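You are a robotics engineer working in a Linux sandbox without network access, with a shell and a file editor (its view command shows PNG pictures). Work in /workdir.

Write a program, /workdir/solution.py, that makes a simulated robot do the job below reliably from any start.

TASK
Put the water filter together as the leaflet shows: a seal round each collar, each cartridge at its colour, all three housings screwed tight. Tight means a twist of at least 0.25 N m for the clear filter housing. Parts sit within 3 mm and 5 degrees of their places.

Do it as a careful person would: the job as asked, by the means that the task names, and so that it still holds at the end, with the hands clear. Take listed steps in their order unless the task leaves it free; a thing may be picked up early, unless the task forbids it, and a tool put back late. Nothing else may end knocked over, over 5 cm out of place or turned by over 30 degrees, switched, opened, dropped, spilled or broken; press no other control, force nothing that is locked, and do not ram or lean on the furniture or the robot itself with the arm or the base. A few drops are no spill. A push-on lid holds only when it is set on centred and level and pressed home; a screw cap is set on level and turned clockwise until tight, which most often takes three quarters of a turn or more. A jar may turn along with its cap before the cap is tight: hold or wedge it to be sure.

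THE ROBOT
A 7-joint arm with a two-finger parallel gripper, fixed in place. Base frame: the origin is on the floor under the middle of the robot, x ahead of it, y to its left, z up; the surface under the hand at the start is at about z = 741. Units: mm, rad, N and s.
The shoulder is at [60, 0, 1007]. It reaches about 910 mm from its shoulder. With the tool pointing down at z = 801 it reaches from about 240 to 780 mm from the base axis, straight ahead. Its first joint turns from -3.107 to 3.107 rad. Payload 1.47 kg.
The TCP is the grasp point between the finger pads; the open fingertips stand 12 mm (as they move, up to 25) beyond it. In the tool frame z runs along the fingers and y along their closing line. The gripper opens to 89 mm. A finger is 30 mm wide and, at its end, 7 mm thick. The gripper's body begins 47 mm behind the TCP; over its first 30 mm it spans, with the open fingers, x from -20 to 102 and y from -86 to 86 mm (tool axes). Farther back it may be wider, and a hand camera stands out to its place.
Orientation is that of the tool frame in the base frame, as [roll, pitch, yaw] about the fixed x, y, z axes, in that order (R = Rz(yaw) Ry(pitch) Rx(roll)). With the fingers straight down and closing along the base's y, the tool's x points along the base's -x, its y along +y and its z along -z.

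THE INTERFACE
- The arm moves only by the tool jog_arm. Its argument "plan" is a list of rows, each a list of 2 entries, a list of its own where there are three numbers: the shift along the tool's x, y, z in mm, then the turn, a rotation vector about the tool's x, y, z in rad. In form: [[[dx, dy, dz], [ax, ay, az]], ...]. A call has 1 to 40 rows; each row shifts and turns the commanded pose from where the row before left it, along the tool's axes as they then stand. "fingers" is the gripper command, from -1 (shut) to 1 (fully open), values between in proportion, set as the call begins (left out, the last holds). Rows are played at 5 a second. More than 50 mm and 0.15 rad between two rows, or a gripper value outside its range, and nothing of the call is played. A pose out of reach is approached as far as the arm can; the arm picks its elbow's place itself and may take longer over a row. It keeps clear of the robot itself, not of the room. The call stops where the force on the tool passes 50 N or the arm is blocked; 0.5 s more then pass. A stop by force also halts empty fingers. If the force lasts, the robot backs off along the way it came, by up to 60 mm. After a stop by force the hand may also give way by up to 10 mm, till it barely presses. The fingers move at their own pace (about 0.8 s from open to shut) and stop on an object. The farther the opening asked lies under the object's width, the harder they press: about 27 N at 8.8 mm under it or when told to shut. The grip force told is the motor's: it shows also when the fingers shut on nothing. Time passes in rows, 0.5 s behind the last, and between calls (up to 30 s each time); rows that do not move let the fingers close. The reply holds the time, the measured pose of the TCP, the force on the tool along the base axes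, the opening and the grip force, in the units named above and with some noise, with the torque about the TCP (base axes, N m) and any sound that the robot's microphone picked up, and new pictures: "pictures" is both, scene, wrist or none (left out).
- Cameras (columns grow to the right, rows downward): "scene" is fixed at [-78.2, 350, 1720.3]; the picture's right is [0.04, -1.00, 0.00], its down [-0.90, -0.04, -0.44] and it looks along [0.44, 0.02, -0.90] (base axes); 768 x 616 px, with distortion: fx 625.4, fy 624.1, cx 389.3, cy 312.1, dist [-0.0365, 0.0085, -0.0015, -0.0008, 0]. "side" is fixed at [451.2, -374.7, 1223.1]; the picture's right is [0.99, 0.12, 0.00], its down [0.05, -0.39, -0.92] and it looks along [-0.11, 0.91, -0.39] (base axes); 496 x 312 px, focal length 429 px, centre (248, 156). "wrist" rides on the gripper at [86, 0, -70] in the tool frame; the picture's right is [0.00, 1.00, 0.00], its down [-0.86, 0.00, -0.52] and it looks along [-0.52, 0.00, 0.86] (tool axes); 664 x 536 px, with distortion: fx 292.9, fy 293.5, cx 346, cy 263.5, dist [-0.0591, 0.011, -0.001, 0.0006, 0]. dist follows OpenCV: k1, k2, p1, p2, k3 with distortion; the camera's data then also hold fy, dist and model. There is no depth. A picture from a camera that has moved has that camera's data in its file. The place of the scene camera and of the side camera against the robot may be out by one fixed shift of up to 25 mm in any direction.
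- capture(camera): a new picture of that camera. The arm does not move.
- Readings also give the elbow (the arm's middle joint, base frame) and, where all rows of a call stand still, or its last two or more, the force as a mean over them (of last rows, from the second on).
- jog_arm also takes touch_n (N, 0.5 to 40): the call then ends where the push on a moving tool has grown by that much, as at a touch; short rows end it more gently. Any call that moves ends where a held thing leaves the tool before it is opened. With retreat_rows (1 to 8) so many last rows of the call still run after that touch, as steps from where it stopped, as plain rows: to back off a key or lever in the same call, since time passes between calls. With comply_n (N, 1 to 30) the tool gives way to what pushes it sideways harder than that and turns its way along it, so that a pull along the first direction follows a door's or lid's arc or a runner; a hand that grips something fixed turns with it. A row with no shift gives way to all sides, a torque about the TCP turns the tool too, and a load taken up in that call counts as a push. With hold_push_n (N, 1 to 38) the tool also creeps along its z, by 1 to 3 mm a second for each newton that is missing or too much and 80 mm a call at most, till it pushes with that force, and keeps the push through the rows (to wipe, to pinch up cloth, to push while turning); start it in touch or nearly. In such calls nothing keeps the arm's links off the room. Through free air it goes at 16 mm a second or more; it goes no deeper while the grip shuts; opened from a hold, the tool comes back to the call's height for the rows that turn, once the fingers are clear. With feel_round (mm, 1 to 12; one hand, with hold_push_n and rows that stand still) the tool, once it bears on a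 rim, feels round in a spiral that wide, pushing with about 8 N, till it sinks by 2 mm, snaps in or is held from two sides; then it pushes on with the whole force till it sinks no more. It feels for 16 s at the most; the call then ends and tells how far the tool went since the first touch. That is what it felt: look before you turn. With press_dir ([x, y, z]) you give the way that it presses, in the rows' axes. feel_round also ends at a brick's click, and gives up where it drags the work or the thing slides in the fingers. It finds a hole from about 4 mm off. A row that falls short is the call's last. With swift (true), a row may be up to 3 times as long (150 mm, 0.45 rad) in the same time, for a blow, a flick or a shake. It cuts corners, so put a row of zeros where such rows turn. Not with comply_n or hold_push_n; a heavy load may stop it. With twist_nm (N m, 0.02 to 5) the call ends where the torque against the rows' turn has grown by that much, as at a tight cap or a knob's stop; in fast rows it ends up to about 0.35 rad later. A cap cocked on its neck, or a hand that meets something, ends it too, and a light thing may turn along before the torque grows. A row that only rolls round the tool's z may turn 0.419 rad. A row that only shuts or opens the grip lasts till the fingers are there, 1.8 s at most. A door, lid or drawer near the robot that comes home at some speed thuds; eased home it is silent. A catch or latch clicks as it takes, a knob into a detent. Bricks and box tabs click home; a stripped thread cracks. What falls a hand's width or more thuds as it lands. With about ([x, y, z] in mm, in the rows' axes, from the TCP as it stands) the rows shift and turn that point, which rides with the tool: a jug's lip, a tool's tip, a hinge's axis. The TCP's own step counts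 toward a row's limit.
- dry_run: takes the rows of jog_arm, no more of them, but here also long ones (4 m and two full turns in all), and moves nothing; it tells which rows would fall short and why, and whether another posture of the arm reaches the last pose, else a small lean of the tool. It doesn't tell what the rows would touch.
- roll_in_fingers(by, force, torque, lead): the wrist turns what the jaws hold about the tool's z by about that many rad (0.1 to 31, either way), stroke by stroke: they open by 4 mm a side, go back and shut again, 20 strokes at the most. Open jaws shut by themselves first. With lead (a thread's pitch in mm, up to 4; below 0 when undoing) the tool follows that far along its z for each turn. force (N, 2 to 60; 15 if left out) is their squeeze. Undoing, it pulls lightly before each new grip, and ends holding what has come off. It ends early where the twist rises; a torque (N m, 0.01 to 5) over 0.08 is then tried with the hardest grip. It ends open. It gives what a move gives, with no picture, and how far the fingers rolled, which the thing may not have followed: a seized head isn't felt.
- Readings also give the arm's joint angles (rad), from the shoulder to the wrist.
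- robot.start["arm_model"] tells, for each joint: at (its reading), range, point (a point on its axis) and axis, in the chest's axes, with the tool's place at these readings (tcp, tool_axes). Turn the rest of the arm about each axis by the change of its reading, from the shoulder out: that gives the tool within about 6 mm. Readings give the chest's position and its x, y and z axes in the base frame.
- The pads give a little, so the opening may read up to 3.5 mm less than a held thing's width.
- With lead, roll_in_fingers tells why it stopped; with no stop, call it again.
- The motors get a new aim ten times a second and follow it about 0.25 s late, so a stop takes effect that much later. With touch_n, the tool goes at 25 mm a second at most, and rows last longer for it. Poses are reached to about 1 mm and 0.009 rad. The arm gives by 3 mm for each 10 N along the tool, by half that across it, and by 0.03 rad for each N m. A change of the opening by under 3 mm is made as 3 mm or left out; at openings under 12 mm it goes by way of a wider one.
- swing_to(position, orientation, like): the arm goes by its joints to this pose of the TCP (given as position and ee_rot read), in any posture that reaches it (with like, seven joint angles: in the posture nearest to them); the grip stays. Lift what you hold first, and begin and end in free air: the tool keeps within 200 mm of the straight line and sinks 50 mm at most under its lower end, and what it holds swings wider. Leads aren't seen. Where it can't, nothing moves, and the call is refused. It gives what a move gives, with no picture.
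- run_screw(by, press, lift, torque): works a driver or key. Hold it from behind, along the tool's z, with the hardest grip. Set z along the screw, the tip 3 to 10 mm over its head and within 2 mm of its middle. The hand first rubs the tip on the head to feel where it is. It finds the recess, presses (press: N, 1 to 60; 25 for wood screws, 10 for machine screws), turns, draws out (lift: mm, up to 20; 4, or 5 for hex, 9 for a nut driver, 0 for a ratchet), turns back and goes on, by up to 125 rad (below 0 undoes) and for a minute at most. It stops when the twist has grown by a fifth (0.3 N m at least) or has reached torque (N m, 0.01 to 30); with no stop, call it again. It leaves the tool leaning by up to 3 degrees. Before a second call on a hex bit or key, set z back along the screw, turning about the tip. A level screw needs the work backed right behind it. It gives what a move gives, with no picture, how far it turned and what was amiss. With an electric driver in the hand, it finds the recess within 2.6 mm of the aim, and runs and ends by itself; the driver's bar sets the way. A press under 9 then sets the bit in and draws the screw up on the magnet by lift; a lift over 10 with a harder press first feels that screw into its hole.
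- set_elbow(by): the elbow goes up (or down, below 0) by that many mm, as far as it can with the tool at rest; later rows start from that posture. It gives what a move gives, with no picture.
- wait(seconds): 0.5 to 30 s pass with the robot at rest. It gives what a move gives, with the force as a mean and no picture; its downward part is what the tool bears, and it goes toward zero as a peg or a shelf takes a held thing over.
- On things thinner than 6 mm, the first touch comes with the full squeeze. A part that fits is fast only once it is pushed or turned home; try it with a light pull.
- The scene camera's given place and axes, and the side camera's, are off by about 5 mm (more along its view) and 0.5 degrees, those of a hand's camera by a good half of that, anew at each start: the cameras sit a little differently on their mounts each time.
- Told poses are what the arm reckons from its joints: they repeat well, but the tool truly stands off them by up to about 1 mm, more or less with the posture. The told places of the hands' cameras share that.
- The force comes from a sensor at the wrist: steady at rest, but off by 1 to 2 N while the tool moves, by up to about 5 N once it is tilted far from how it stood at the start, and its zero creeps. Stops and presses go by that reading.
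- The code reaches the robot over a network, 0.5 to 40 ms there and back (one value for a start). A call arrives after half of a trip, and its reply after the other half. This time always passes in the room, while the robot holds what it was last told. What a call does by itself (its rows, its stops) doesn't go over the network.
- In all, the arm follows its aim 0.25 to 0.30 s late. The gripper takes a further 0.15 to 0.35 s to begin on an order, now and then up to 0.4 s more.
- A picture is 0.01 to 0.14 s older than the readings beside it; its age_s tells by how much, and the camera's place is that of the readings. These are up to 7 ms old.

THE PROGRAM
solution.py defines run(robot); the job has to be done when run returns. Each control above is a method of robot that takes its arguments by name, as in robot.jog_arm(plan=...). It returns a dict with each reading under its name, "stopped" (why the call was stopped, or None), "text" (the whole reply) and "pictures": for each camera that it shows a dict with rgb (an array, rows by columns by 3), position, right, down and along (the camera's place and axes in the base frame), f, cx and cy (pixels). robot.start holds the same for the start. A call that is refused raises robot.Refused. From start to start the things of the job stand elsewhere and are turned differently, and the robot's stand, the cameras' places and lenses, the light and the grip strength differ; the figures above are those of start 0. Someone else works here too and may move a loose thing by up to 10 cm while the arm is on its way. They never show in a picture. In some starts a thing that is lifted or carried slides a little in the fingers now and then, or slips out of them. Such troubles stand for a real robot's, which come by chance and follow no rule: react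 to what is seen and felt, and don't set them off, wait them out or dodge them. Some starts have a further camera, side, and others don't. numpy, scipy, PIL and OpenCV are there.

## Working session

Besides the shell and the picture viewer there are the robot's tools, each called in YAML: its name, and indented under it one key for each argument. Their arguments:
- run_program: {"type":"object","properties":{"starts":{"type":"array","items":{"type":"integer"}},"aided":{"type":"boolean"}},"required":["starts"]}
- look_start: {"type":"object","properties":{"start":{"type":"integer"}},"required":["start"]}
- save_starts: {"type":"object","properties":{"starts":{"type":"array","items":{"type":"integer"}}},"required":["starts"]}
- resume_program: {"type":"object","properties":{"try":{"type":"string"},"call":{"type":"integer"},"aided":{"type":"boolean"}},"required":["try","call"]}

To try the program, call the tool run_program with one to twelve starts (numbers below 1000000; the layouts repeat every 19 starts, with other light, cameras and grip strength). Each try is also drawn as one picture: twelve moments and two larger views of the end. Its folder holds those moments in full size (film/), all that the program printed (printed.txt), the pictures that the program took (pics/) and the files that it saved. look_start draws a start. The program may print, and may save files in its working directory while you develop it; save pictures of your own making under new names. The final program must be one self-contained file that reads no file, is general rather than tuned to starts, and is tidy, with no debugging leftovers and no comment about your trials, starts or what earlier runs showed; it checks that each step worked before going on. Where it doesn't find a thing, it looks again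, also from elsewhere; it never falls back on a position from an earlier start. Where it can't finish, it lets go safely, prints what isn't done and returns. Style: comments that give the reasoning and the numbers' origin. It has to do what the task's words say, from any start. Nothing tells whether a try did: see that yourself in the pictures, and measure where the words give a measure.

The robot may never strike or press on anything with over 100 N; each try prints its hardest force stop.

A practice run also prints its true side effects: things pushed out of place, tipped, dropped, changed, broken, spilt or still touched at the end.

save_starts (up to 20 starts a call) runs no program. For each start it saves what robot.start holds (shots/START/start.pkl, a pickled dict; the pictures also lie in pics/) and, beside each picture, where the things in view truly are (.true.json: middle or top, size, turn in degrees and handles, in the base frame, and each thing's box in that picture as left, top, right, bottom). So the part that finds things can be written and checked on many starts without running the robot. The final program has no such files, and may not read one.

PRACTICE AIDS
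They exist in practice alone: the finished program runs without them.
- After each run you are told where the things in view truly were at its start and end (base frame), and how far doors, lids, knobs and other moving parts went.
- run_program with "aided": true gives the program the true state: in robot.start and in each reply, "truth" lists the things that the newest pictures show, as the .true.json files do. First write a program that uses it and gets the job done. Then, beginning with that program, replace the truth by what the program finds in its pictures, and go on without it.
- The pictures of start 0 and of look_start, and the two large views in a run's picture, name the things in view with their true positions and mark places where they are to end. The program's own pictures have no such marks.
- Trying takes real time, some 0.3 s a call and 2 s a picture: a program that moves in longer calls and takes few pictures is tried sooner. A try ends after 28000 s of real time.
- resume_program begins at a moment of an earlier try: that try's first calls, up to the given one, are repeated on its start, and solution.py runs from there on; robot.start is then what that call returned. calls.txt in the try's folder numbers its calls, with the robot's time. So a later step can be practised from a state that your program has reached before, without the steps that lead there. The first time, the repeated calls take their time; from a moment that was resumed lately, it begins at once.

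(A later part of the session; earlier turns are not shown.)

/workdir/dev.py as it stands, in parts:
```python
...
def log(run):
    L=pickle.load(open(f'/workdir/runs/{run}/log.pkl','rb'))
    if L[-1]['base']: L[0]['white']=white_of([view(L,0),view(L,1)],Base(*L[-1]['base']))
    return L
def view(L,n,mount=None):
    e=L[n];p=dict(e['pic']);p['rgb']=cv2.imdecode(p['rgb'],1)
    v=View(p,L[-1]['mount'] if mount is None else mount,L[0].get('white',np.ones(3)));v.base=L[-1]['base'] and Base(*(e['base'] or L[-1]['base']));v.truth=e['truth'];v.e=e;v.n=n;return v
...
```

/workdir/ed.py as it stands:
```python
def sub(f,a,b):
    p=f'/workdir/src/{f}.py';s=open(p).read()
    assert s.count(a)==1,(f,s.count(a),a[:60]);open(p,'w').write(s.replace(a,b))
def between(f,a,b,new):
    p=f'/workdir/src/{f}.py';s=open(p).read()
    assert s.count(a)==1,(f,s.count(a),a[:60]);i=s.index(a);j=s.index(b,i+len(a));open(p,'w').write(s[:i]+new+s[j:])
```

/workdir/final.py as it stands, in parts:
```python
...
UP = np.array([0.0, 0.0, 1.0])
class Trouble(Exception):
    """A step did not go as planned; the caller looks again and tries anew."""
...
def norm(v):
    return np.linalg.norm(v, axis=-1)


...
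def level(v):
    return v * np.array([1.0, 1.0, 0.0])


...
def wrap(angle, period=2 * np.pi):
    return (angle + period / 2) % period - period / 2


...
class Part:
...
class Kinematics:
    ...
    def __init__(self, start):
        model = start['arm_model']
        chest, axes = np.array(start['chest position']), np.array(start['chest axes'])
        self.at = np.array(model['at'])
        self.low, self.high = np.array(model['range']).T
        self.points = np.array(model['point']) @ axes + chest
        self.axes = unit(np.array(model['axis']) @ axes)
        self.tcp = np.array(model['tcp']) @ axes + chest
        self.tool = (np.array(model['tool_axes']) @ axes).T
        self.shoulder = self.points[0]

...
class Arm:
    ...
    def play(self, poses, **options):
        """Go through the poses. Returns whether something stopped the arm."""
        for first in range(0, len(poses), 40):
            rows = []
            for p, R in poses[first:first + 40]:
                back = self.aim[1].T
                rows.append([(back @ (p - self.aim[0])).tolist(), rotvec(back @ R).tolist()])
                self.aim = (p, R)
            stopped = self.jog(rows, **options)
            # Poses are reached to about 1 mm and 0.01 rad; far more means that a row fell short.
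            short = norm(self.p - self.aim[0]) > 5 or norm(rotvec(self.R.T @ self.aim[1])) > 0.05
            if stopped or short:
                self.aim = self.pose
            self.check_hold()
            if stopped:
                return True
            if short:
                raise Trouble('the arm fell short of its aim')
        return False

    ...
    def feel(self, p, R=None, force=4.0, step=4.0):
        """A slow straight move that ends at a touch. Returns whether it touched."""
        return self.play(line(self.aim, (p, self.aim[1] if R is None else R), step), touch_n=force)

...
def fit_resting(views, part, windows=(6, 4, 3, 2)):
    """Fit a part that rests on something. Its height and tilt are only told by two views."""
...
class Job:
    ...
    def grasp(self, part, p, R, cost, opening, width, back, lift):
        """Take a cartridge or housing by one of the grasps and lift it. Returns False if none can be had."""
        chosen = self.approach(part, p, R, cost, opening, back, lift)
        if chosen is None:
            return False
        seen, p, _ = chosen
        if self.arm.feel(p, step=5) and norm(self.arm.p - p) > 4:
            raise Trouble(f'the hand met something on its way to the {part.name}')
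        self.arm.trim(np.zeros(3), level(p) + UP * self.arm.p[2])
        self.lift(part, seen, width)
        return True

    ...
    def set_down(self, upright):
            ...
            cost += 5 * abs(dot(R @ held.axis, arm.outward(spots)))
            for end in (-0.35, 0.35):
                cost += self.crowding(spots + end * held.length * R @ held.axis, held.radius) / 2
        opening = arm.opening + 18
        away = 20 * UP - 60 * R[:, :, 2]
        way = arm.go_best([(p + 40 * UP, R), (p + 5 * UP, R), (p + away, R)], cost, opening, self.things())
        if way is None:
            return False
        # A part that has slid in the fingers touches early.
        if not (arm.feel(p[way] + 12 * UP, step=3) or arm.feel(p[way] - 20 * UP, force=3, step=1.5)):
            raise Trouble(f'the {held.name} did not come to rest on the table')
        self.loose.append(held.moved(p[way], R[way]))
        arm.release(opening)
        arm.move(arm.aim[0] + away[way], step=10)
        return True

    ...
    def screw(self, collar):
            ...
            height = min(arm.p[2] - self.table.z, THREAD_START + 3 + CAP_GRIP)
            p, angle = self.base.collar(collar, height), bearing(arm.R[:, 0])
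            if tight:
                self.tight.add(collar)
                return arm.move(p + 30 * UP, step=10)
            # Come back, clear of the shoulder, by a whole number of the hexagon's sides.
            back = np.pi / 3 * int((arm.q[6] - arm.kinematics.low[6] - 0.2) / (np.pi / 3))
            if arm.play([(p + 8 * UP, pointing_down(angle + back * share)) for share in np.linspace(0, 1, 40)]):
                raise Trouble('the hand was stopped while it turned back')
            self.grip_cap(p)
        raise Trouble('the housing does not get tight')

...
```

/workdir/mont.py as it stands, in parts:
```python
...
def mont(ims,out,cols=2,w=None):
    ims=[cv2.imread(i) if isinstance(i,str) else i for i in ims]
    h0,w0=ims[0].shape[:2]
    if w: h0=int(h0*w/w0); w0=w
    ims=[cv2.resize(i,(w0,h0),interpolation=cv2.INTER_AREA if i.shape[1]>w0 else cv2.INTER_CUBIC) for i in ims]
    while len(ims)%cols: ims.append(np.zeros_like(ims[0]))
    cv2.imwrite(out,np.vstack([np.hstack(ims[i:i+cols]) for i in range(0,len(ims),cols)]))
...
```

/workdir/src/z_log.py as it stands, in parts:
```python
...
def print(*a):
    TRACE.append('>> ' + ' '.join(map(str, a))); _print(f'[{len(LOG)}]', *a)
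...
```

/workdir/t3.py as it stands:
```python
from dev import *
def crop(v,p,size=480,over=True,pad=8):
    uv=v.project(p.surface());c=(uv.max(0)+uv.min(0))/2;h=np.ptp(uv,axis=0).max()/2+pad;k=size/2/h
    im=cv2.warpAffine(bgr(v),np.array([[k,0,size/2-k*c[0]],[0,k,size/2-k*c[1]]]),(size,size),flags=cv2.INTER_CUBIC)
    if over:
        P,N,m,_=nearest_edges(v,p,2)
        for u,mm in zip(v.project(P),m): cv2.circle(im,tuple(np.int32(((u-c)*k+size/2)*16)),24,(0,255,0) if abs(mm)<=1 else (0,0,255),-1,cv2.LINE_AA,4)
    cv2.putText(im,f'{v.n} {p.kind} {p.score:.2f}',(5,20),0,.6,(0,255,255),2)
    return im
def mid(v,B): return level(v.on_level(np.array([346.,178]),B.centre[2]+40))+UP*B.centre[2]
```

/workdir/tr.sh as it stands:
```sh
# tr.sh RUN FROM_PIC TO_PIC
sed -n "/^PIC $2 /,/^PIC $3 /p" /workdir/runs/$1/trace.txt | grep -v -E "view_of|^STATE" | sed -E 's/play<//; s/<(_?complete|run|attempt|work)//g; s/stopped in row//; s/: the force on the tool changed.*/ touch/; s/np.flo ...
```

View /workdir/v/a.png

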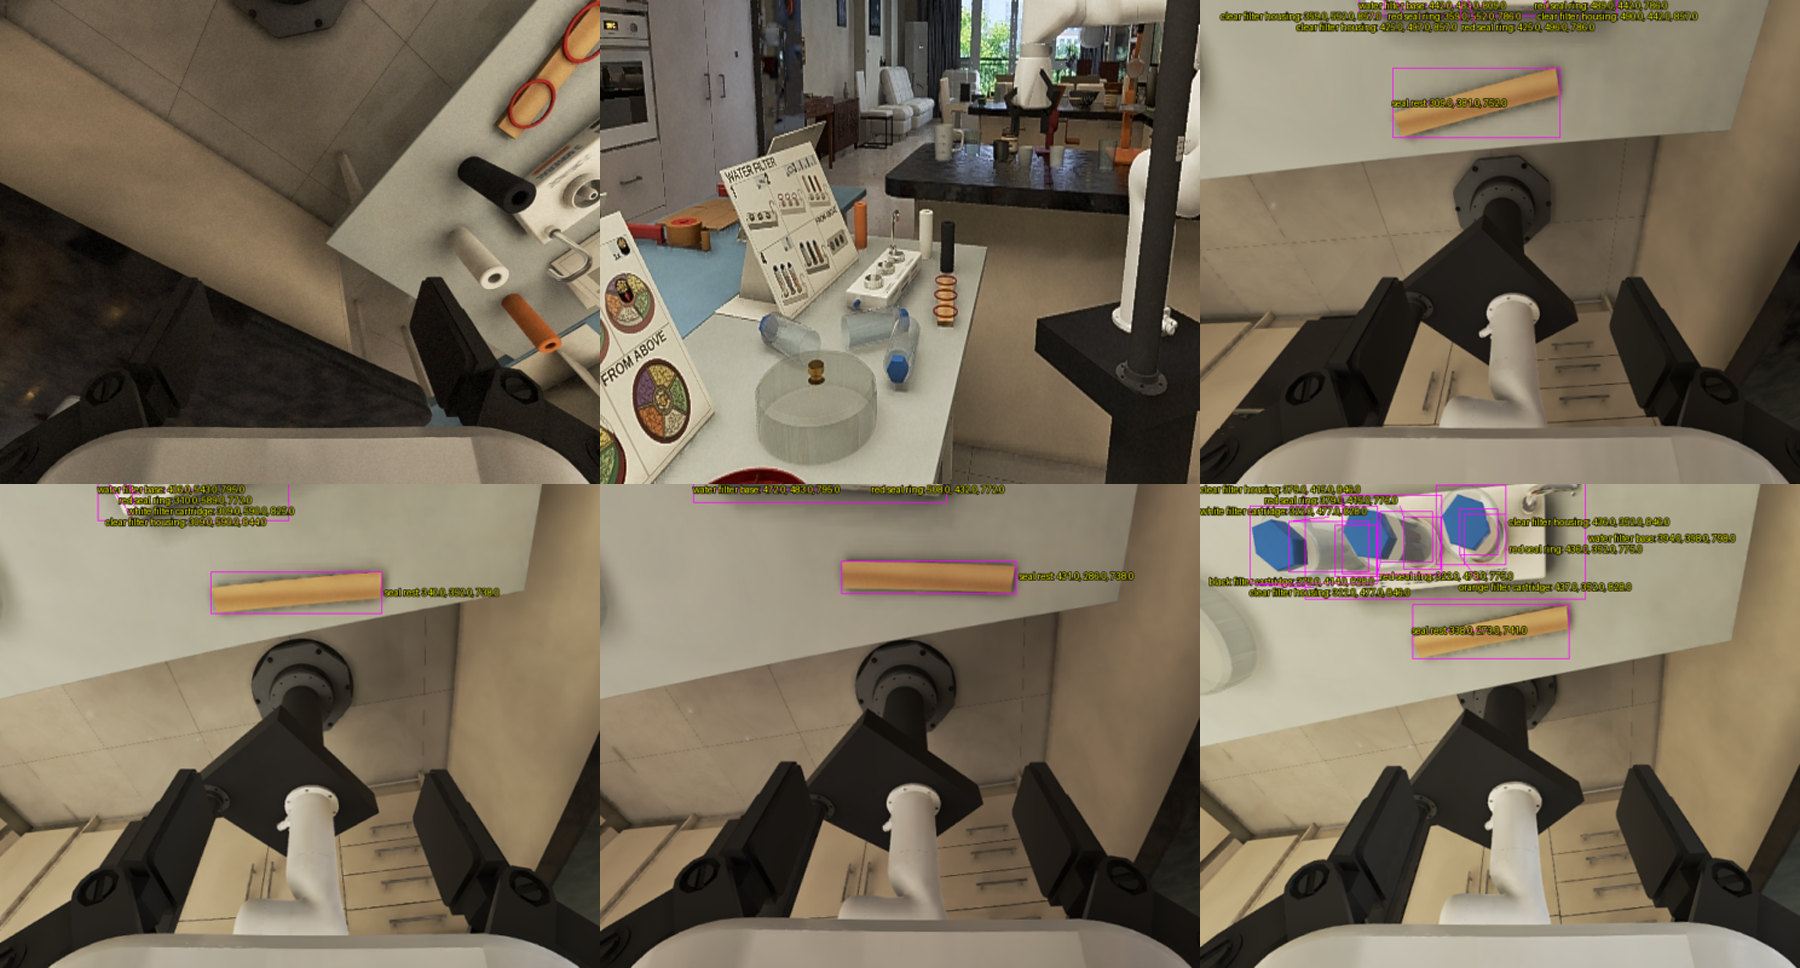

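```bash
cd /workdir && cat > e6.py <<'EOF'
from ed import *
sub('b_arm','''        self.low, self.high = np.array(model['range']).T
''','''        self.low, self.high = np.array(model['range']).T
        self.low[0], self.high[0] = -1.9, 1.9   # farther round, the arm comes near the mast on its stand
''')
sub('e_job','''                raise Trouble('the hand was stopped while it turned back')
''','''                raise Trouble('the hand was stopped while it turned back')
            arm.aim = arm.pose      # the push had taken the commanded pose some millimetres deeper
''')
sub('e_job','norm(self.arm.p - p) > 4:','norm(self.arm.p - p) > 6:')
sub('e_job','''        # A part that has slid in the fingers touches early.
        if not (arm.feel(p[way] + 12 * UP, step=3) or arm.feel(p[way] - 20 * UP, force=3, step=1.5)):
''','''        # A part that has slid in the fingers touches early; the slow move then finds the table again.
        arm.feel(p[way] + 12 * UP, step=3)
        if not arm.feel(p[way] - 20 * UP, force=3, step=1.5):
''')
sub('b_arm','norm(self.p - self.aim[0]) > 5 or','norm(self.p - self.aim[0]) > 7 or')
EOF
python3 e6.py; bash tr.sh 033_start11 78 82 170 | tail -32; grep -B12 "tighten" runs/034_start17/trace.txt | grep -E "screw<|tighten" | sed -E 's/play<//; s/<(_?complete|run|attempt|work)//g; s/  +/ /g' | cut -c1-150 | sed -n 8,60p | awk 'NR<8 || NR%4==0 || NR>28'
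```

```text
784.6 move<trim<grip_cap<set_housing_on n1 {} p[558.8 334.3 935.4] e[-0.5 -0.8 -0.3] F[-0.2, -0.5, 0.3] T-0.01 w54.0 q[0.9 0.5 -0.4 1.5 0.2 1.2 -2. ] 
785.4 move<trim<grip_cap<set_housing_on n1 {} p[558.8 334.2 935.4] e[-0.7 -0.5 -0.3] F[-0.3, -0.5, 0.2] T-0.01 w54.0 q[0.9 0.5 -0.4 1.5 0.2 1.2 -2. ] 
786.3 feel<grip_cap<set_housing_on<fit_housing n2 {'touch_n': 4.0} p[558.8 334.1 929.6] e[-0.7 -0.6 -0.6] F[-0.1, -0.4, 0.5] T0.0 w54.0 q[0.9 0.5 -0.4 1.5 0.2 1.2 -2. ] 
788.2 set_opening<grip_cap<set_housing_on<fit_housing n2 {'fingers': -1.0} p[558.8 334.2 929.6] e[-0.7 -0.5 -0.6] F[0.3, -0.2, 0.6] T-0.01 w34.4 q[0.9 0.5 -0.4 1.5 0.2 1.
795.5 screw<fit_housing n34 {'hold_push_n': 5, 'twist_nm': 0.3} p[558.8 333.9 927.5] e[-0.7 -0.8 -2.7] F[-1.4, -0.7, 4.6] T0.03 w34.4 q[1.3 0.7 -1.1 1.5 0.6 1.3 2.5] 
797.3 set_opening<release<screw<fit_housing n2 {'fingers': 0.21} p[558.8 333.9 927.5] e[-0.7 -0.8 -2.7] F[0.0, -0.5, 0.5] T0.0 w54.0 q[1.3 0.7 -1.1 1.5 0.6 1.3 2.5] 
805.9 screw<fit_housing n40 {} p[559.7 333.2 932.3] e[0.7 -0.6 -3.2] F[-0.1, -0.5, 0.2] T0.0 w54.0 q[0.7 0.5 -0.2 1.5 0.1 1.2 -2.4] 
806.6 move<trim<grip_cap<screw n1 {} p[559.2 333.6 932.7] e[0.7 -0.6 -2.8] F[-0.1, -0.6, 0.2] T0.0 w54.0 q[0.7 0.5 -0.2 1.5 0.1 1.2 -2.4] 
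807.6 feel<grip_cap<screw<fit_housing n2 {'touch_n': 4.0} p[559.3 333.9 927.5] e[0.8 -0.3 -2.8] F[-0.3, -0.7, 0.5] T0.01 w54.0 q[0.7 0.5 -0.2 1.5 0.1 1.2 -2.4] 
809.1 set_opening<grip_cap<screw<fit_housing n2 {'fingers': -1.0} p[559.3 334. 927.6] e[0.8 -0.2 -2.7] F[2.5, 0.7, 0.5] T-0.01 w34.8 q[0.7 0.5 -0.2 1.5 0.1 1.2 -2.4] 
816.9 screw<fit_housing n36 {'hold_push_n': 5, 'twist_nm': 0.3} p[559.3 334.4 925.2] e[0.8 0.2 -5.1] F[-1.0, -0.4, 5.4] T0.03 w34.8 q[1.2 0.6 -0.8 1.5 0.5 1.2 2.4] 
818.7 set_opening<release<screw<fit_housing n2 {'fingers': 0.21} p[559.3 334.4 925.2] e[0.8 0.2 -5.1] F[-0.1, -0.6, 0.4] T-0.01 w54.0 q[1.2 0.6 -0.8 1.5 0.5 1.2 2.4] 
827.2 screw<fit_housing n40 {} p[559.2 332.9 930.8] e[0.2 -0.9 -2.4] F[0.0, -0.5, 0.7] T-0.03 w54.0 q[0.7 0.5 -0.1 1.5 0.1 1.1 -1.6] 
828.1 move<trim<grip_cap<screw n1 {} p[558.7 333.6 930.7] e[-0.2 -0.8 -2.5] F[-0.1, -0.9, 0.6] T0.0 w54.0 q[0.7 0.5 -0.1 1.5 0.1 1.1 -1.6] 
829.1 feel<grip_cap<screw<fit_housing n2 {'touch_n': 4.0} p[558.3 334.5 924.9] e[-0.6 0.1 -2.8] F[0.0, -0.6, 0.4] T0.0 w54.0 q[0.7 0.5 -0.1 1.5 0.1 1.1 -1.6] 
830.6 set_opening<grip_cap<screw<fit_housing n2 {'fingers': -1.0} p[558.7 334.8 924.9] e[-0.2 0.4 -2.8] F[2.0, 0.7, 0.5] T-0.01 w34.8 q[0.7 0.5 -0.1 1.5 0.1 1.1 -1.6] 
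837.2 screw<fit_housing n30 {'hold_push_n': 5, 'twist_nm': 0.3} p[558.6 333.3 923. ] e[-0.3 -1.1 -4.7] F[-3.1, -2.0, 5.5] T0.03 w34.8 q[1.1 0.6 -0.7 1.5 0.4 1.2 2.4] 
839.1 set_opening<release<screw<fit_housing n2 {'fingers': 0.21} p[558.6 333.3 923. ] e[-0.3 -1.1 -4.7] F[-0.1, -0.6, 0.3] T0.0 w54.0 q[1.1 0.6 -0.7 1.5 0.4 1.2 2.4] 
847.7 screw<fit_housing n40 {} p[559. 334.5 927.6] e[-0. 0.7 -3.4] F[-0.4, -0.7, 0.3] T-0.01 w54.0 q[0.5 0.5 0.2 1.5 -0.1 1.1 -2.5] 
848.5 move<trim<grip_cap<screw n1 {} p[559. 334.5 927.8] e[-0. 1.3 -3.2] F[-0.1, -0.7, 0.3] T0.0 w54.0 q[0.5 0.5 0.2 1.5 -0.1 1.1 -2.5] 
849.2 move<trim<grip_cap<screw n1 {} p[559.1 333.3 928.1] e[0. 0.6 -2.8] F[-0.1, -0.5, 0.5] T-0.01 w54.0 q[0.5 0.5 0.2 1.5 -0.1 1.1 -2.5] 
850.1 feel<grip_cap<screw<fit_housing n2 {'touch_n': 4.0} p[559. 333.4 922.6] e[-0.1 0.7 -3.2] F[-0.1, -0.5, 0.4] T-0.01 w54.0 q[0.5 0.5 0.2 1.5 -0.1 1.1 -2.5] 
851.7 set_opening<grip_cap<screw<fit_housing n2 {'fingers': -1.0} p[558.8 334. 923.2] e[-0.3 1.3 -2.6] F[0.8, 1.3, 0.4] T0.0 w34.4 q[0.5 0.5 0.2 1.5 -0.1 1.1 -2.5] 
855.1 screw<fit_housing n37 {'hold_push_n': 5, 'twist_nm': 0.3} p[558.8 333.6 921.8] e[-0.3 0.9 -4. ] F[-0.1, -0.3, 1.7] T0.15 w34.8 q[0.7 0.5 -0.1 1.5 0. 1.1 -0.8] 15: t
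856.1 tighten<_tighten<screw<fit_housing n2 {} p[558.8 333.6 921.8] e[-0.3 0.9 -4. ] F[0.4, -0.9, 1.3] T0.22 w34.8 q[0.7 0.5 -0.1 1.5 0. 1.1 -0.8] 
857.0 tighten<_tighten<screw<fit_housing n2 {} p[558.8 333.6 921.8] e[-0.3 0.9 -4. ] F[0.8, 0.1, 0.3] T-0.06 w34.4 q[0.7 0.5 -0.1 1.5 0. 1.1 -0.8] 
858.0 tighten<_tighten<screw<fit_housing n2 {} p[558.8 333.6 921.8] e[-0.3 0.9 -4. ] F[1.8, 0.0, 0.3] T0.36 w34.4 q[0.7 0.5 -0.1 1.5 0. 1.1 -0.8] 
858.9 tighten<_tighten<screw<fit_housing n2 {} p[558.8 333.7 921.8] e[-0.3 1. -4. ] F[0.1, -1.2, 1.0] T0.31 w34.8 q[0.7 0.5 -0.1 1.5 0. 1.1 -0.7] 
859.9 tighten<_tighten<screw<fit_housing n2 {} p[558.8 333.6 921.8] e[-0.3 0.9 -4. ] F[0.8, -0.2, 0.2] T0.39 w34.8 q[0.7 0.5 -0.1 1.5 0. 1.1 -0.7] 
860.8 tighten<_tighten<screw<fit_housing n2 {} p[558.8 333.6 921.8] e[-0.3 0.9 -4. ] F[0.3, -1.5, 0.5] T0.82 w34.8 q[0.7 0.5 -0.1 1.5 0. 1.1 -0.7] 
862.2 set_opening<release<screw<fit_housing n2 {'fingers': 0.21} p[558.8 333.6 921.7] e[-0.3 0.9 -4.1] F[-0.2, -0.5, 0.3] T-0.01 w54.0 q[0.7 0.5 -0.1 1.5 0.1 1.1 -0.7] 
863.5 move<screw<fit_housing n4 {} p[559.8 333.3 952.1] e[0.8 -0.5 0.4] F[-0.1, -0.4, 0.1] T0.0 w54.0 q[0.7 0.5 -0.1 1.5 0. 1.2 -0.7] 
425.0 screw<fit_housing n37 {'hold_push_n': 5, 'twist_nm': 0.3} p[485.3 -18.8 923.2] e[ 0.2 -1.2 -1.1] F[-0.4, -0.4, 0.5] T-0.72 w35.2 q[ 0.1 -0.1 -0.
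426.0 tighten<_tighten<screw<fit_housing n2 {} p[485.3 -18.8 923.2] e[ 0.2 -1.2 -1.1] F[0.3, -0.3, 0.4] T-0.13 w35.2 q[ 0.1 -0.1 -0.1 2.3 -0. 1. -1.7]
426.9 tighten<_tighten<screw<fit_housing n2 {} p[485.3 -18.8 923.2] e[ 0.2 -1.2 -1.1] F[0.2, -0.1, 0.5] T-0.14 w35.2 q[ 0.1 -0.1 -0.1 2.3 -0. 1. -1.7]
427.8 tighten<_tighten<screw<fit_housing n2 {} p[485.3 -18.8 923.2] e[ 0.2 -1.2 -1.1] F[-0.1, -0.2, 0.3] T-0.08 w35.2 q[ 0.1 -0.1 -0.1 2.3 -0. 1. -1.7
428.8 tighten<_tighten<screw<fit_housing n2 {} p[485.3 -18.8 923.2] e[ 0.2 -1.2 -1.1] F[-0.1, -0.2, 0.3] T-0.05 w35.2 q[ 0.1 -0.1 -0.1 2.3 -0. 1. -1.7
429.7 tighten<_tighten<screw<fit_housing n2 {} p[485.3 -18.6 923.2] e[ 0.2 -1. -1.1] F[-0.2, 0.5, 0.6] T0.0 w34.8 q[ 0.1 -0.1 -0.1 2.3 -0. 1. -1.7] 
430.6 tighten<_tighten<screw<fit_housing n2 {} p[485.3 -18.6 923.2] e[ 0.2 -1. -1.1] F[0.2, 0.4, 0.6] T0.0 w34.8 q[ 0.1 -0.1 -0.1 2.3 -0. 1. -1.7] 
431.6 tighten<_tighten<screw<fit_housing n2 {} p[485.3 -18.6 923.2] e[ 0.2 -1. -1.1] F[0.0, -0.4, 1.2] T0.16 w34.8 q[ 0.1 -0.1 -0.1 2.3 -0. 1. -1.7] 
435.3 tighten<_tighten<screw<fit_housing n2 {} p[485.2 -18.5 923.2] e[ 0.1 -0.9 -1.1] F[1.5, -0.3, 0.5] T0.42 w34.4 q[ 0.1 -0.1 -0.1 2.3 -0. 1. -1.7] 
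557.5 set_opening<release<screw<fit_housing n2 {'fingers': 0.2134831460674158} p[ 487. -102.3 927.7] e[ 1.1 0. -3.7] F[-0.1, 0.0, 0.5] T-0.01 w54.0 q[
577.3 screw<fit_housing n37 {'hold_push_n': 5, 'twist_nm': 0.3} p[ 486.7 -102.3 925. ] e[ 0. 0.3 -4.2] F[-2.0, 0.6, 4.5] T-0.02 w40.0 q[-0.2 -0.1 -0. 
590.6 set_opening<grip_cap<screw<fit_housing n2 {'fingers': -1.0} p[ 486.5 -102.9 925.3] e[-0.2 -0.3 -2. ] F[0.0, -0.3, 0.9] T0.04 w39.6 q[-0. -0.1 -0
595.1 tighten<_tighten<screw<fit_housing n2 {} p[ 486.4 -104.3 925.1] e[-0.3 -1.7 -2.2] F[-0.5, -3.9, 0.8] T0.05 w38.8 q[-0.1 -0.1 -0.2 2.2 -0. 1. -2.
596.0 tighten<_tighten<screw<fit_housing n2 {} p[ 486.4 -104.3 925.1] e[-0.3 -1.7 -2.2] F[-0.6, -3.7, 0.8] T0.05 w38.8 q[-0.1 -0.1 -0.2 2.2 -0. 1. -2.
596.9 tighten<_tighten<screw<fit_housing n2 {} p[ 486.4 -104.3 925.1] e[-0.3 -1.7 -2.2] F[-0.4, -3.6, 0.8] T0.06 w38.8 q[-0.1 -0.1 -0.2 2.2 -0. 1. -2.
597.9 tighten<_tighten<screw<fit_housing n2 {} p[ 486.4 -104.3 925.1] e[-0.3 -1.7 -2.2] F[-0.5, -3.8, 0.8] T0.08 w38.8 q[-0.1 -0.1 -0.2 2.2 -0. 1. -2.
598.8 tighten<_tighten<screw<fit_housing n2 {} p[ 486.4 -104.2 925.1] e[-0.3 -1.6 -2.2] F[-0.5, -3.6, 1.0] T0.08 w38.8 q[-0.1 -0.1 -0.2 2.2 -0. 1. -2.
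599.7 tighten<_tighten<screw<fit_housing n2 {} p[ 486.4 -104.2 925.1] e[-0.3 -1.6 -2.2] F[-0.5, -3.6, 0.9] T0.06 w38.8 q[-0.1 -0.1 -0.2 2.2 -0. 1. -2.
600.7 tighten<_tighten<screw<fit_housing n2 {} p[ 486.3 -104.2 925.1] e[-0.4 -1.6 -2.2] F[-0.5, -3.4, 0.7] T0.09 w38.8 q[-0.1 -0.1 -0.2 2.2 -0. 1. -1.
601.6 tighten<_tighten<screw<fit_housing n2 {} p[ 486.3 -104.2 925. ] e[-0.4 -1.6 -2.3] F[-0.5, -3.6, 0.9] T0.08 w38.8 q[-0.1 -0.1 -0.2 2.2 -0. 1. -1.
602.5 tighten<_tighten<screw<fit_housing n2 {} p[ 486.3 -104.2 925. ] e[-0.4 -1.6 -2.3] F[-0.5, -3.8, 1.0] T0.1 w38.8 q[-0.1 -0.1 -0.2 2.2 -0. 1. -1.9
603.5 tighten<_tighten<screw<fit_housing n2 {} p[ 486.3 -104.2 925. ] e[-0.4 -1.6 -2.3] F[-0.3, -3.8, 0.9] T0.13 w38.8 q[-0.1 -0.1 -0.2 2.2 -0. 1. -1.
604.4 tighten<_tighten<screw<fit_housing n2 {} p[ 486.3 -104.3 925. ] e[-0.4 -1.7 -2.3] F[-0.6, -3.9, 0.7] T0.16 w38.8 q[-0.1 -0.1 -0.2 2.2 -0. 1. -1.
605.4 tighten<_tighten<screw<fit_housing n2 {} p[ 486.3 -104.2 925. ] e[-0.4 -1.6 -2.3] F[-0.4, -3.8, 0.9] T0.16 w38.8 q[-0.1 -0.1 -0.2 2.2 -0. 1. -1.
606.3 tighten<_tighten<screw<fit_housing n2 {} p[ 486.3 -104.2 925. ] e[-0.4 -1.6 -2.3] F[-0.7, -3.8, 0.9] T0.18 w38.8 q[-0.1 -0.1 -0.2 2.2 -0. 1. -1.
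607.2 tighten<_tighten<screw<fit_housing n2 {} p[ 486.3 -104.2 925. ] e[-0.4 -1.6 -2.3] F[-0.7, -3.6, 0.9] T0.21 w38.8 q[-0.1 -0.1 -0.2 2.2 -0. 1. -1.
608.2 tighten<_tighten<screw<fit_housing n2 {} p[ 486.3 -104.1 925. ] e[-0.4 -1.5 -2.3] F[-0.5, -3.8, 0.8] T0.16 w38.8 q[-0.1 -0.1 -0.2 2.2 -0. 1. -1.
609.1 tighten<_tighten<screw<fit_housing n2 {} p[ 486.3 -104. 925. ] e[-0.4 -1.4 -2.3] F[-0.7, -3.5, 0.9] T0.16 w38.8 q[-0.1 -0.1 -0.2 2.2 -0. 1. -1.9
610.0 tighten<_tighten<screw<fit_housing n2 {} p[ 486.2 -103.8 925. ] e[-0.5 -1.2 -2.3] F[-0.7, -3.5, 1.0] T0.15 w38.8 q[-0.1 -0.1 -0.2 2.2 -0. 1. -1.
611.0 tighten<_tighten<screw<fit_housing n2 {} p[ 486.3 -103.9 925. ] e[-0.4 -1.3 -2.3] F[-2.6, -2.3, 1.6] T0.21 w38.8 q[-0.1 -0.1 -0.2 2.2 -0. 1. -1.
611.9 tighten<_tighten<screw<fit_housing n2 {} p[ 486.2 -103.8 925. ] e[-0.5 -1.2 -2.3] F[-0.9, -1.3, 0.9] T0.2 w38.8 q[-0.1 -0.1 -0.2 2.2 -0. 1. -1.9
612.8 tighten<_tighten<screw<fit_housing n2 {} p[ 486.2 -103.8 925. ] e[-0.5 -1.2 -2.3] F[-0.7, -0.4, 0.7] T0.21 w38.4 q[-0.1 -0.1 -0.2 2.2 -0. 1. -1.
613.8 tighten<_tighten<screw<fit_housing n2 {} p[ 486.2 -103.8 925. ] e[-0.5 -1.2 -2.3] F[-0.9, 0.1, 1.0] T0.17 w38.4 q[-0.1 -0.1 -0.2 2.2 -0. 1. -1.9
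614.7 tighten<_tighten<screw<fit_housing n2 {} p[ 486.2 -103.8 925. ] e[-0.5 -1.2 -2.3] F[-0.4, -0.4, 0.7] T0.21 w38.4 q[-0.1 -0.1 -0.2 2.2 -0. 1. -1.
615.6 tighten<_tighten<screw<fit_housing n2 {} p[ 486.2 -103.8 925. ] e[-0.5 -1.2 -2.3] F[-0.4, -0.5, 0.7] T0.21 w38.4 q[-0.1 -0.1 -0.2 2.2 -0. 1. -1.
617.0 set_opening<release<screw<fit_housing n2 {'fingers': 0.2134831460674158} p[ 486.2 -103.8 925. ] e[-0.5 -1.2 -2.3] F[-0.4, -0.1, 0.8] T0.0 w53.6 
625.5 screw<fit_housing n40 {} p[ 486.5 -102.2 932.6] e[-0.2 0.4 -0.4] F[-0.5, -0.3, 0.5] T0.0 w53.6 q[-0.1 -0.1 -0.2 2.2 -0. 1. -1.8] 
626.7 feel<grip_cap<screw<fit_housing n3 {'touch_n': 4.0} p[ 486.8 -102.1 925.9] e[0.1 0.5 0.5] F[-0.1, -0.2, 0.8] T0.0 w53.6 q[-0.1 -0.1 -0.2 2.2 -0.
```

```bash
cd /workdir && awk '$1>490 && $1<650' runs/034_start17/trace.txt | grep -v -E "view_of|^STATE" | awk '!(/tighten/ && $1>596 && $1<615)' | sed -E 's/play<//; s/<(_?complete|run|attempt|work|_tighten)//g; s/stopped in row//; s/  +/ /g; s/\[ /[/g; s/([0-9]\.[0-9][0-9])[0-9]+/\1/' | cut -c1-190
```

```text
494.9 travel<go_best<approach<grasp n5 {} p[577.3 153.8 933.4] e[0.4 -1. -0.3] F[-0.5, -0.4, 1.0] T-0.01 w88.8 q[0. 0.3 0.3 1.8 -0.1 1.1 0.5] 
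496.6 set_opening<approach<grasp<fetch<set_housing_on n2 {'fingers': 0.21} p[577.1 153.9 933.4] e[-0. -0.4 -0.2] F[-0.2, -0.1, 0.4] T-0.01 w54.0 q[0. 0.3 0.3 1.8 -0.1 1.1 0.5] 
497.7 move<approach<grasp<fetch n3 {} p[576.8 154.2 933.3] e[0.1 -0.7 -0.4] F[-0.2, -0.2, 0.6] T0.0 w54.0 q[0.1 0.3 0.2 1.8 -0.1 1.1 0.8] 
500.2 feel<grasp<fetch<set_housing_on n10 {'touch_n': 4.0} p[576.1 154.4 882.9] e[-0.6 -0.5 -0.8] F[-0.2, -0.4, 0.5] T-0.01 w54.0 q[0.1 0.3 0.2 1.9 -0.1 0.9 0.8] 
501.0 move<trim<grasp<fetch n1 {} p[576.5 155.3 883.3] e[-0.6 -0. -0.4] F[-0.1, -0.3, 0.5] T0.0 w54.0 q[0.1 0.3 0.2 1.9 -0.1 0.9 0.8] 
502.5 set_opening<take<lift<grasp<fetch n2 {'fingers': -1.0} p[576.5 155.2 883.3] e[-0.6 -0.1 -0.4] F[-0.3, -0.5, 0.6] T0.0 w40.0 q[0.1 0.3 0.2 1.9 -0.1 0.9 0.8] 
503.9 move<lift<grasp<fetch n4 {} p[576.5 155.2 907.9] e[-0.6 -0.1 -0.8] F[-0.2, -0.4, -0.7] T-0.01 w40.0 q[0.1 0.3 0.2 1.9 -0.1 1. 0.8] 
512.7 travel<go_best<carry_to_collar<set_housing_on n40 {} p[485.9 -103.7 1052.2] e[-0.7 -0.8 -1.1] F[-0.3, -0.4, -0.5] T0.0 w40.0 q[-0.2 -0.1 -0. 2. -0. 1.3 -2.1] 
514.0 feel<lower_onto<set_housing_on<fit_housing n3 {'touch_n': 4.0} p[486.6 -102.3 1039.4] e[-0.1 -0.2 -0.2] F[-0.2, 0.0, -0.4] T-0.01 w40.0 q[-0.2 -0.1 -0. 2. -0. 1.3 -2.1] 
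517.1 feel<lower_onto<set_housing_on<fit_housing n13 {'touch_n': 3.5} p[486.8 -102.3 1014.5] e[0.1 -0.2 -0.1] F[-0.3, -0.2, -0.7] T-0.01 w40.0 q[-0.2 -0.1 -0. 2. -0. 1.2 -2.1] 
520.5 feel<set_housing_on<fit_housing n14 {'touch_n': 4.0} p[487.3 -102.5 946. ] e[0.7 0.4 -0.6] F[0.1, -0.3, -0.1] T-0.01 w40.0 q[-0.2 -0.1 -0.1 2.2 -0. 1. -2.1] 
521.2 move<trim<set_housing_on<fit_housing n1 {} p[486.4 -101.6 946.4] e[0.3 1. -0.6] F[-0.1, -0.3, -0.4] T-0.01 w40.0 q[-0.2 -0.1 -0.1 2.2 -0. 1. -2.1] 
522.1 move<trim<set_housing_on<fit_housing n1 {} p[486.9 -102.3 946.2] e[0.6 0.6 -1. ] F[-0.1, -0.2, -0.3] T-0.02 w40.0 q[-0.2 -0.1 -0.1 2.2 -0. 1. -2.1] 
524.8 feel<set_housing_on<fit_housing n19 {'touch_n': 5} p[486.1 -102.2 932.6] e[-0.2 0.7 13.4] F[-2.7, 0.7, 0.9] T-0.01 w40.0 q[-0.2 -0.1 -0.1 2.2 -0. 1. -2.1] 11: the force on the tool cha
532.1 screw<fit_housing n34 {'hold_push_n': 5, 'twist_nm': 0.3} p[486. -102.4 930.2] e[-0.1 -0.2 -2.4] F[-2.8, -0.7, 3.9] T0.03 w40.0 q[-0.3 -0.1 0.1 2.2 0. 1. 2.6] 
533.9 set_opening<release<screw<fit_housing n2 {'fingers': 0.21} p[485.9 -102.4 930.2] e[-0.2 -0.2 -2.4] F[-0.2, -0.1, 0.5] T-0.01 w54.0 q[-0.3 -0.1 0.1 2.2 0. 1. 2.6] 
542.4 screw<fit_housing n40 {} p[487.5 -102.7 937.1] e[0.8 -0.1 -1.1] F[0.2, -0.1, 0.3] T-0.01 w54.0 q[-0.1 -0.1 -0.1 2.2 -0. 1. -2.6] 
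543.2 move<trim<grip_cap<screw n1 {} p[487.4 -103. 937.1] e[1.3 -0.5 -1.1] F[-0.1, 0.0, 0.4] T-0.01 w54.0 q[-0.1 -0.1 -0.1 2.2 -0. 1. -2.6] 
543.9 move<trim<grip_cap<screw n1 {} p[486.1 -102.4 937.2] e[0.6 -0.2 -1. ] F[-0.3, -0.2, 0.1] T-0.01 w54.0 q[-0.1 -0.1 -0.1 2.2 -0. 1. -2.6] 
544.6 move<trim<grip_cap<screw n1 {} p[486.7 -101.9 936.9] e[0.8 0.4 -1.2] F[-0.1, -0.3, 0.1] T-0.01 w54.0 q[-0.1 -0.1 -0.1 2.2 -0. 1. -2.6] 
545.8 feel<grip_cap<screw<fit_housing n3 {'touch_n': 4.0} p[486.8 -102.9 930.5] e[0.9 -0.6 -0.9] F[-0.1, -0.5, 0.5] T0.0 w54.0 q[-0.1 -0.1 -0.1 2.2 -0. 1. -2.6] 
547.6 set_opening<grip_cap<screw<fit_housing n2 {'fingers': -1.0} p[486.7 -103. 930.3] e[0.8 -0.7 -1.1] F[-0.2, -0.5, 0.7] T-0.01 w40.0 q[-0.1 -0.1 -0.1 2.2 -0. 1. -2.6] 
555.8 screw<fit_housing n38 {'hold_push_n': 5, 'twist_nm': 0.3} p[487. -102.3 927.8] e[1.1 0. -3.6] F[-1.8, 0.3, 4.1] T0.02 w40.0 q[-0.2 -0.1 0. 2.2 0. 1. 2.7] 
557.5 set_opening<release<screw<fit_housing n2 {'fingers': 0.21} p[487. -102.3 927.7] e[1.1 0. -3.7] F[-0.1, 0.0, 0.5] T-0.01 w54.0 q[-0.2 -0.1 0. 2.2 0. 1. 2.7] 
566.1 screw<fit_housing n40 {} p[486.7 -102.5 934.2] e[0. 0.1 -1.5] F[-0.1, -0.2, 0.7] T0.0 w54.0 q[-0.1 -0.1 -0.2 2.2 -0. 1. -2.5] 
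567.4 feel<grip_cap<screw<fit_housing n3 {'touch_n': 4.0} p[486.5 -102.6 927.3] e[-0.2 -0. -1.9] F[0.0, -0.1, 0.7] T0.0 w54.0 q[-0.1 -0.1 -0.2 2.2 -0. 1. -2.5] 
569.4 set_opening<grip_cap<screw<fit_housing n2 {'fingers': -1.0} p[486.3 -103. 927.3] e[-0.4 -0.4 -1.9] F[-0.4, -0.3, 0.7] T-0.01 w40.0 q[-0.1 -0.1 -0.2 2.2 -0. 1. -2.5] 
577.3 screw<fit_housing n37 {'hold_push_n': 5, 'twist_nm': 0.3} p[486.7 -102.3 925. ] e[0. 0.3 -4.2] F[-2.0, 0.6, 4.5] T-0.02 w40.0 q[-0.2 -0.1 -0. 2.2 0. 1. 2.7] 
579.1 set_opening<release<screw<fit_housing n2 {'fingers': 0.21} p[486.7 -102.3 925. ] e[0. 0.3 -4.2] F[-0.2, -0.2, 0.7] T0.0 w54.0 q[-0.2 -0.1 -0. 2.2 -0. 1. 2.7] 
587.6 screw<fit_housing n40 {} p[486.8 -102.6 930.7] e[0.1 -0. -2.3] F[-0.3, -0.5, 0.8] T-0.01 w54.0 q[-0. -0.1 -0.2 2.2 -0. 1. -2.6] 
588.6 feel<grip_cap<screw<fit_housing n2 {'touch_n': 4.0} p[486.1 -103.4 925.2] e[-0.6 -0.8 -2.1] F[-0.1, -0.5, 0.7] T0.0 w54.0 q[-0. -0.1 -0.2 2.2 -0. 1. -2.6] 
590.6 set_opening<grip_cap<screw<fit_housing n2 {'fingers': -1.0} p[486.5 -102.9 925.3] e[-0.2 -0.3 -2. ] F[0.0, -0.3, 0.9] T0.04 w39.6 q[-0. -0.1 -0.2 2.2 -0. 1. -2.6] 
592.2 screw<fit_housing n38 {'hold_push_n': 5, 'twist_nm': 0.3} p[486.4 -104.3 925.1] e[-0.3 -1.7 -2.2] F[0.4, -2.4, 1.0] T-0.05 w38.8 q[-0.1 -0.1 -0.2 2.2 -0. 1. -2. ] 6: the torque grew by
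593.2 tighten<screw<fit_housing n2 {} p[486.4 -104.3 925.1] e[-0.3 -1.7 -2.2] F[-0.5, -3.5, 1.1] T0.03 w38.8 q[-0.1 -0.1 -0.2 2.2 -0. 1. -2. ] 
594.1 tighten<screw<fit_housing n2 {} p[486.4 -104.3 925.1] e[-0.3 -1.7 -2.2] F[-0.3, -3.6, 1.0] T0.04 w38.8 q[-0.1 -0.1 -0.2 2.2 -0. 1. -2. ] 
595.1 tighten<screw<fit_housing n2 {} p[486.4 -104.3 925.1] e[-0.3 -1.7 -2.2] F[-0.5, -3.9, 0.8] T0.05 w38.8 q[-0.1 -0.1 -0.2 2.2 -0. 1. -2. ] 
596.0 tighten<screw<fit_housing n2 {} p[486.4 -104.3 925.1] e[-0.3 -1.7 -2.2] F[-0.6, -3.7, 0.8] T0.05 w38.8 q[-0.1 -0.1 -0.2 2.2 -0. 1. -2. ] 
615.6 tighten<screw<fit_housing n2 {} p[486.2 -103.8 925. ] e[-0.5 -1.2 -2.3] F[-0.4, -0.5, 0.7] T0.21 w38.4 q[-0.1 -0.1 -0.2 2.2 -0. 1. -1.9] 
617.0 set_opening<release<screw<fit_housing n2 {'fingers': 0.21} p[486.2 -103.8 925. ] e[-0.5 -1.2 -2.3] F[-0.4, -0.1, 0.8] T0.0 w53.6 q[-0.1 -0.1 -0.2 2.2 -0. 1. -1.9] 
625.5 screw<fit_housing n40 {} p[486.5 -102.2 932.6] e[-0.2 0.4 -0.4] F[-0.5, -0.3, 0.5] T0.0 w53.6 q[-0.1 -0.1 -0.2 2.2 -0. 1. -1.8] 
626.7 feel<grip_cap<screw<fit_housing n3 {'touch_n': 4.0} p[486.8 -102.1 925.9] e[0.1 0.5 0.5] F[-0.1, -0.2, 0.8] T0.0 w53.6 q[-0.1 -0.1 -0.2 2.2 -0. 1. -1.8] 
628.2 set_opening<grip_cap<screw<fit_housing n2 {'fingers': -1.0} p[486.3 -102.4 925.8] e[-0.4 0.2 0.4] F[-1.5, 0.0, 1.2] T-0.05 w38.4 q[-0.1 -0.1 -0.2 2.2 -0. 1. -1.8] 
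629.5 screw<fit_housing n32 {'hold_push_n': 5, 'twist_nm': 0.3} p[486.2 -102.9 925.4] e[-0.5 -0.3 0. ] F[-0.9, 0.4, 0.5] T-0.47 w34.4 q[-0.1 -0.1 -0.2 2.2 -0. 1. -1.6] 3: the torque grew by 
630.4 tighten<screw<fit_housing n2 {} p[486.2 -102.9 925.4] e[-0.5 -0.3 0. ] F[-0.4, 0.5, 0.5] T-0.41 w34.4 q[-0.1 -0.1 -0.2 2.2 -0. 1. -1.6] 
631.3 tighten<screw<fit_housing n2 {} p[486.2 -102.9 925.4] e[-0.5 -0.3 0. ] F[-0.2, 0.4, 0.5] T0.08 w34.4 q[-0.1 -0.1 -0.2 2.2 -0. 1. -1.6] 
632.3 tighten<screw<fit_housing n2 {} p[486.2 -102.9 925.4] e[-0.5 -0.3 0. ] F[-0.4, -0.4, 0.6] T0.1 w34.4 q[-0.1 -0.1 -0.2 2.2 -0. 1. -1.6] 
633.2 tighten<screw<fit_housing n2 {} p[486.2 -102.9 925.4] e[-0.5 -0.3 0. ] F[-0.3, 0.1, 0.5] T0.06 w34.8 q[-0.1 -0.1 -0.2 2.2 -0. 1. -1.6] 
634.1 tighten<screw<fit_housing n2 {} p[486.2 -102.9 925.4] e[-0.5 -0.3 0. ] F[-0.4, -0.1, 0.7] T0.38 w34.8 q[-0.1 -0.1 -0.2 2.2 -0. 1. -1.6] 
635.1 tighten<screw<fit_housing n2 {} p[486.2 -102.9 925.4] e[-0.5 -0.3 0. ] F[-0.2, -0.6, 0.4] T0.56 w34.8 q[-0.1 -0.1 -0.2 2.2 -0. 1. -1.5] 
636.4 set_opening<release<screw<fit_housing n2 {'fingers': 0.21} p[486.2 -102.8 925.4] e[-0.5 -0.2 0. ] F[-0.2, 0.2, 0.6] T-0.01 w54.0 q[-0.1 -0.1 -0.2 2.2 -0. 1. -1.5] 
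637.7 move<screw<fit_housing n4 {} p[486.3 -102.8 955.7] e[-0.4 -0.2 0.3] F[-0.2, 0.0, 0.5] T0.0 w54.0 q[-0.1 -0.1 -0.2 2.2 -0. 1.1 -1.5] 
```

```bash
cd /workdir && grep -h "set_opening<take<lift<grasp<fetch" runs/03[234]*/trace.txt | sed -E 's/.* w([0-9.]+) .*/\1/' | sort | uniq -c | tr '\n' ';'; cat > t21.py <<'EOF'
# hexagon angle errors at approach for standing housings
from t3 import *
ims=[]
for run in sorted(os.path.basename(d) for d in glob.glob('runs/03[34]_*')):
    L=log(run);out=[]
    for n,e in enumerate(L):
        if e['by'][:3]==['approach','grasp','fetch']:
            v=view(L,n);vs=[view(L,n-2),view(L,n-1)]
            p=min([Part(**p) for p in e['loose'] if p['kind']=='housing'],key=lambda p:norm(level(p.centre-e['pose'][0])))
            t=min([t for t in e['truth'] if 'housing' in t['name']],key=lambda t:norm(t['centre']-p.centre))
            p=fit_resting(vs,p)
            s=fit_resting([v],p,windows=(8,6,4,3));s2=fit_resting([*vs,v],s,windows=(3,3,2))
            er=lambda q:int(np.degrees(wrap(q.corner-np.radians(t['yaw']+float(sys.argv[1])),np.pi/3)).round())
            out.append((er(p),er(s),er(s2)))
            if run=='034_start17' or len(ims)<2: ims+=[crop(v,s),crop(vs[0],s2)]
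    print(run,out)
mont(ims,'v/a.png',4,450)
EOF
python3 t21.py 0
```

```text
      4 34.4;      2 34.6;      6 34.7;     14 34.8;      3 34.9;      4 35.0;      1 35.1;      1 35.5;      1 36.1;      3 36.3;      1 36.7;      3 36.9;      1 37.1;      1 37.4;      1 38.0;      2 38.4;      1 38.8;      1 39.6;      1 40.0;033_start10 [(23, -28, 25), (28, -26, -20), (-20, -29, -24), (-13, -28, -15)]
033_start11 [(-29, 29, 29), (26, 29, 29), (28, -29, -29)]
033_start12 [(-29, 30, -29), (27, -30, 25), (-29, -29, -28)]
033_start14 [(-25, -28, -28), (24, -28, 22), (-28, -29, 29)]
033_start15 [(28, 29, 30), (25, -29, 24), (-24, 29, -25)]
033_start9 [(30, -29, -27), (-27, -29, 30), (-28, -30, 28)]
034_start16 [(26, 29, 11), (-20, 29, 26), (28, -30, -29)]
034_start17 [(-24, -29, -29), (19, -29, 24), (18, 29, -27)]
034_start18 [(-26, -28, -26), (-26, -29, -30), (-25, 29, -27)]
034_start2 [(24, -29, 28), (24, 28, -30), (-27, -29, 29)]
034_start3 [(25, -30, -20), (25, 29, 29), (24, 29, 20)]
034_start5 [(28, 28, -29), (27, -30, 28), (-29, 30, 27)]
```

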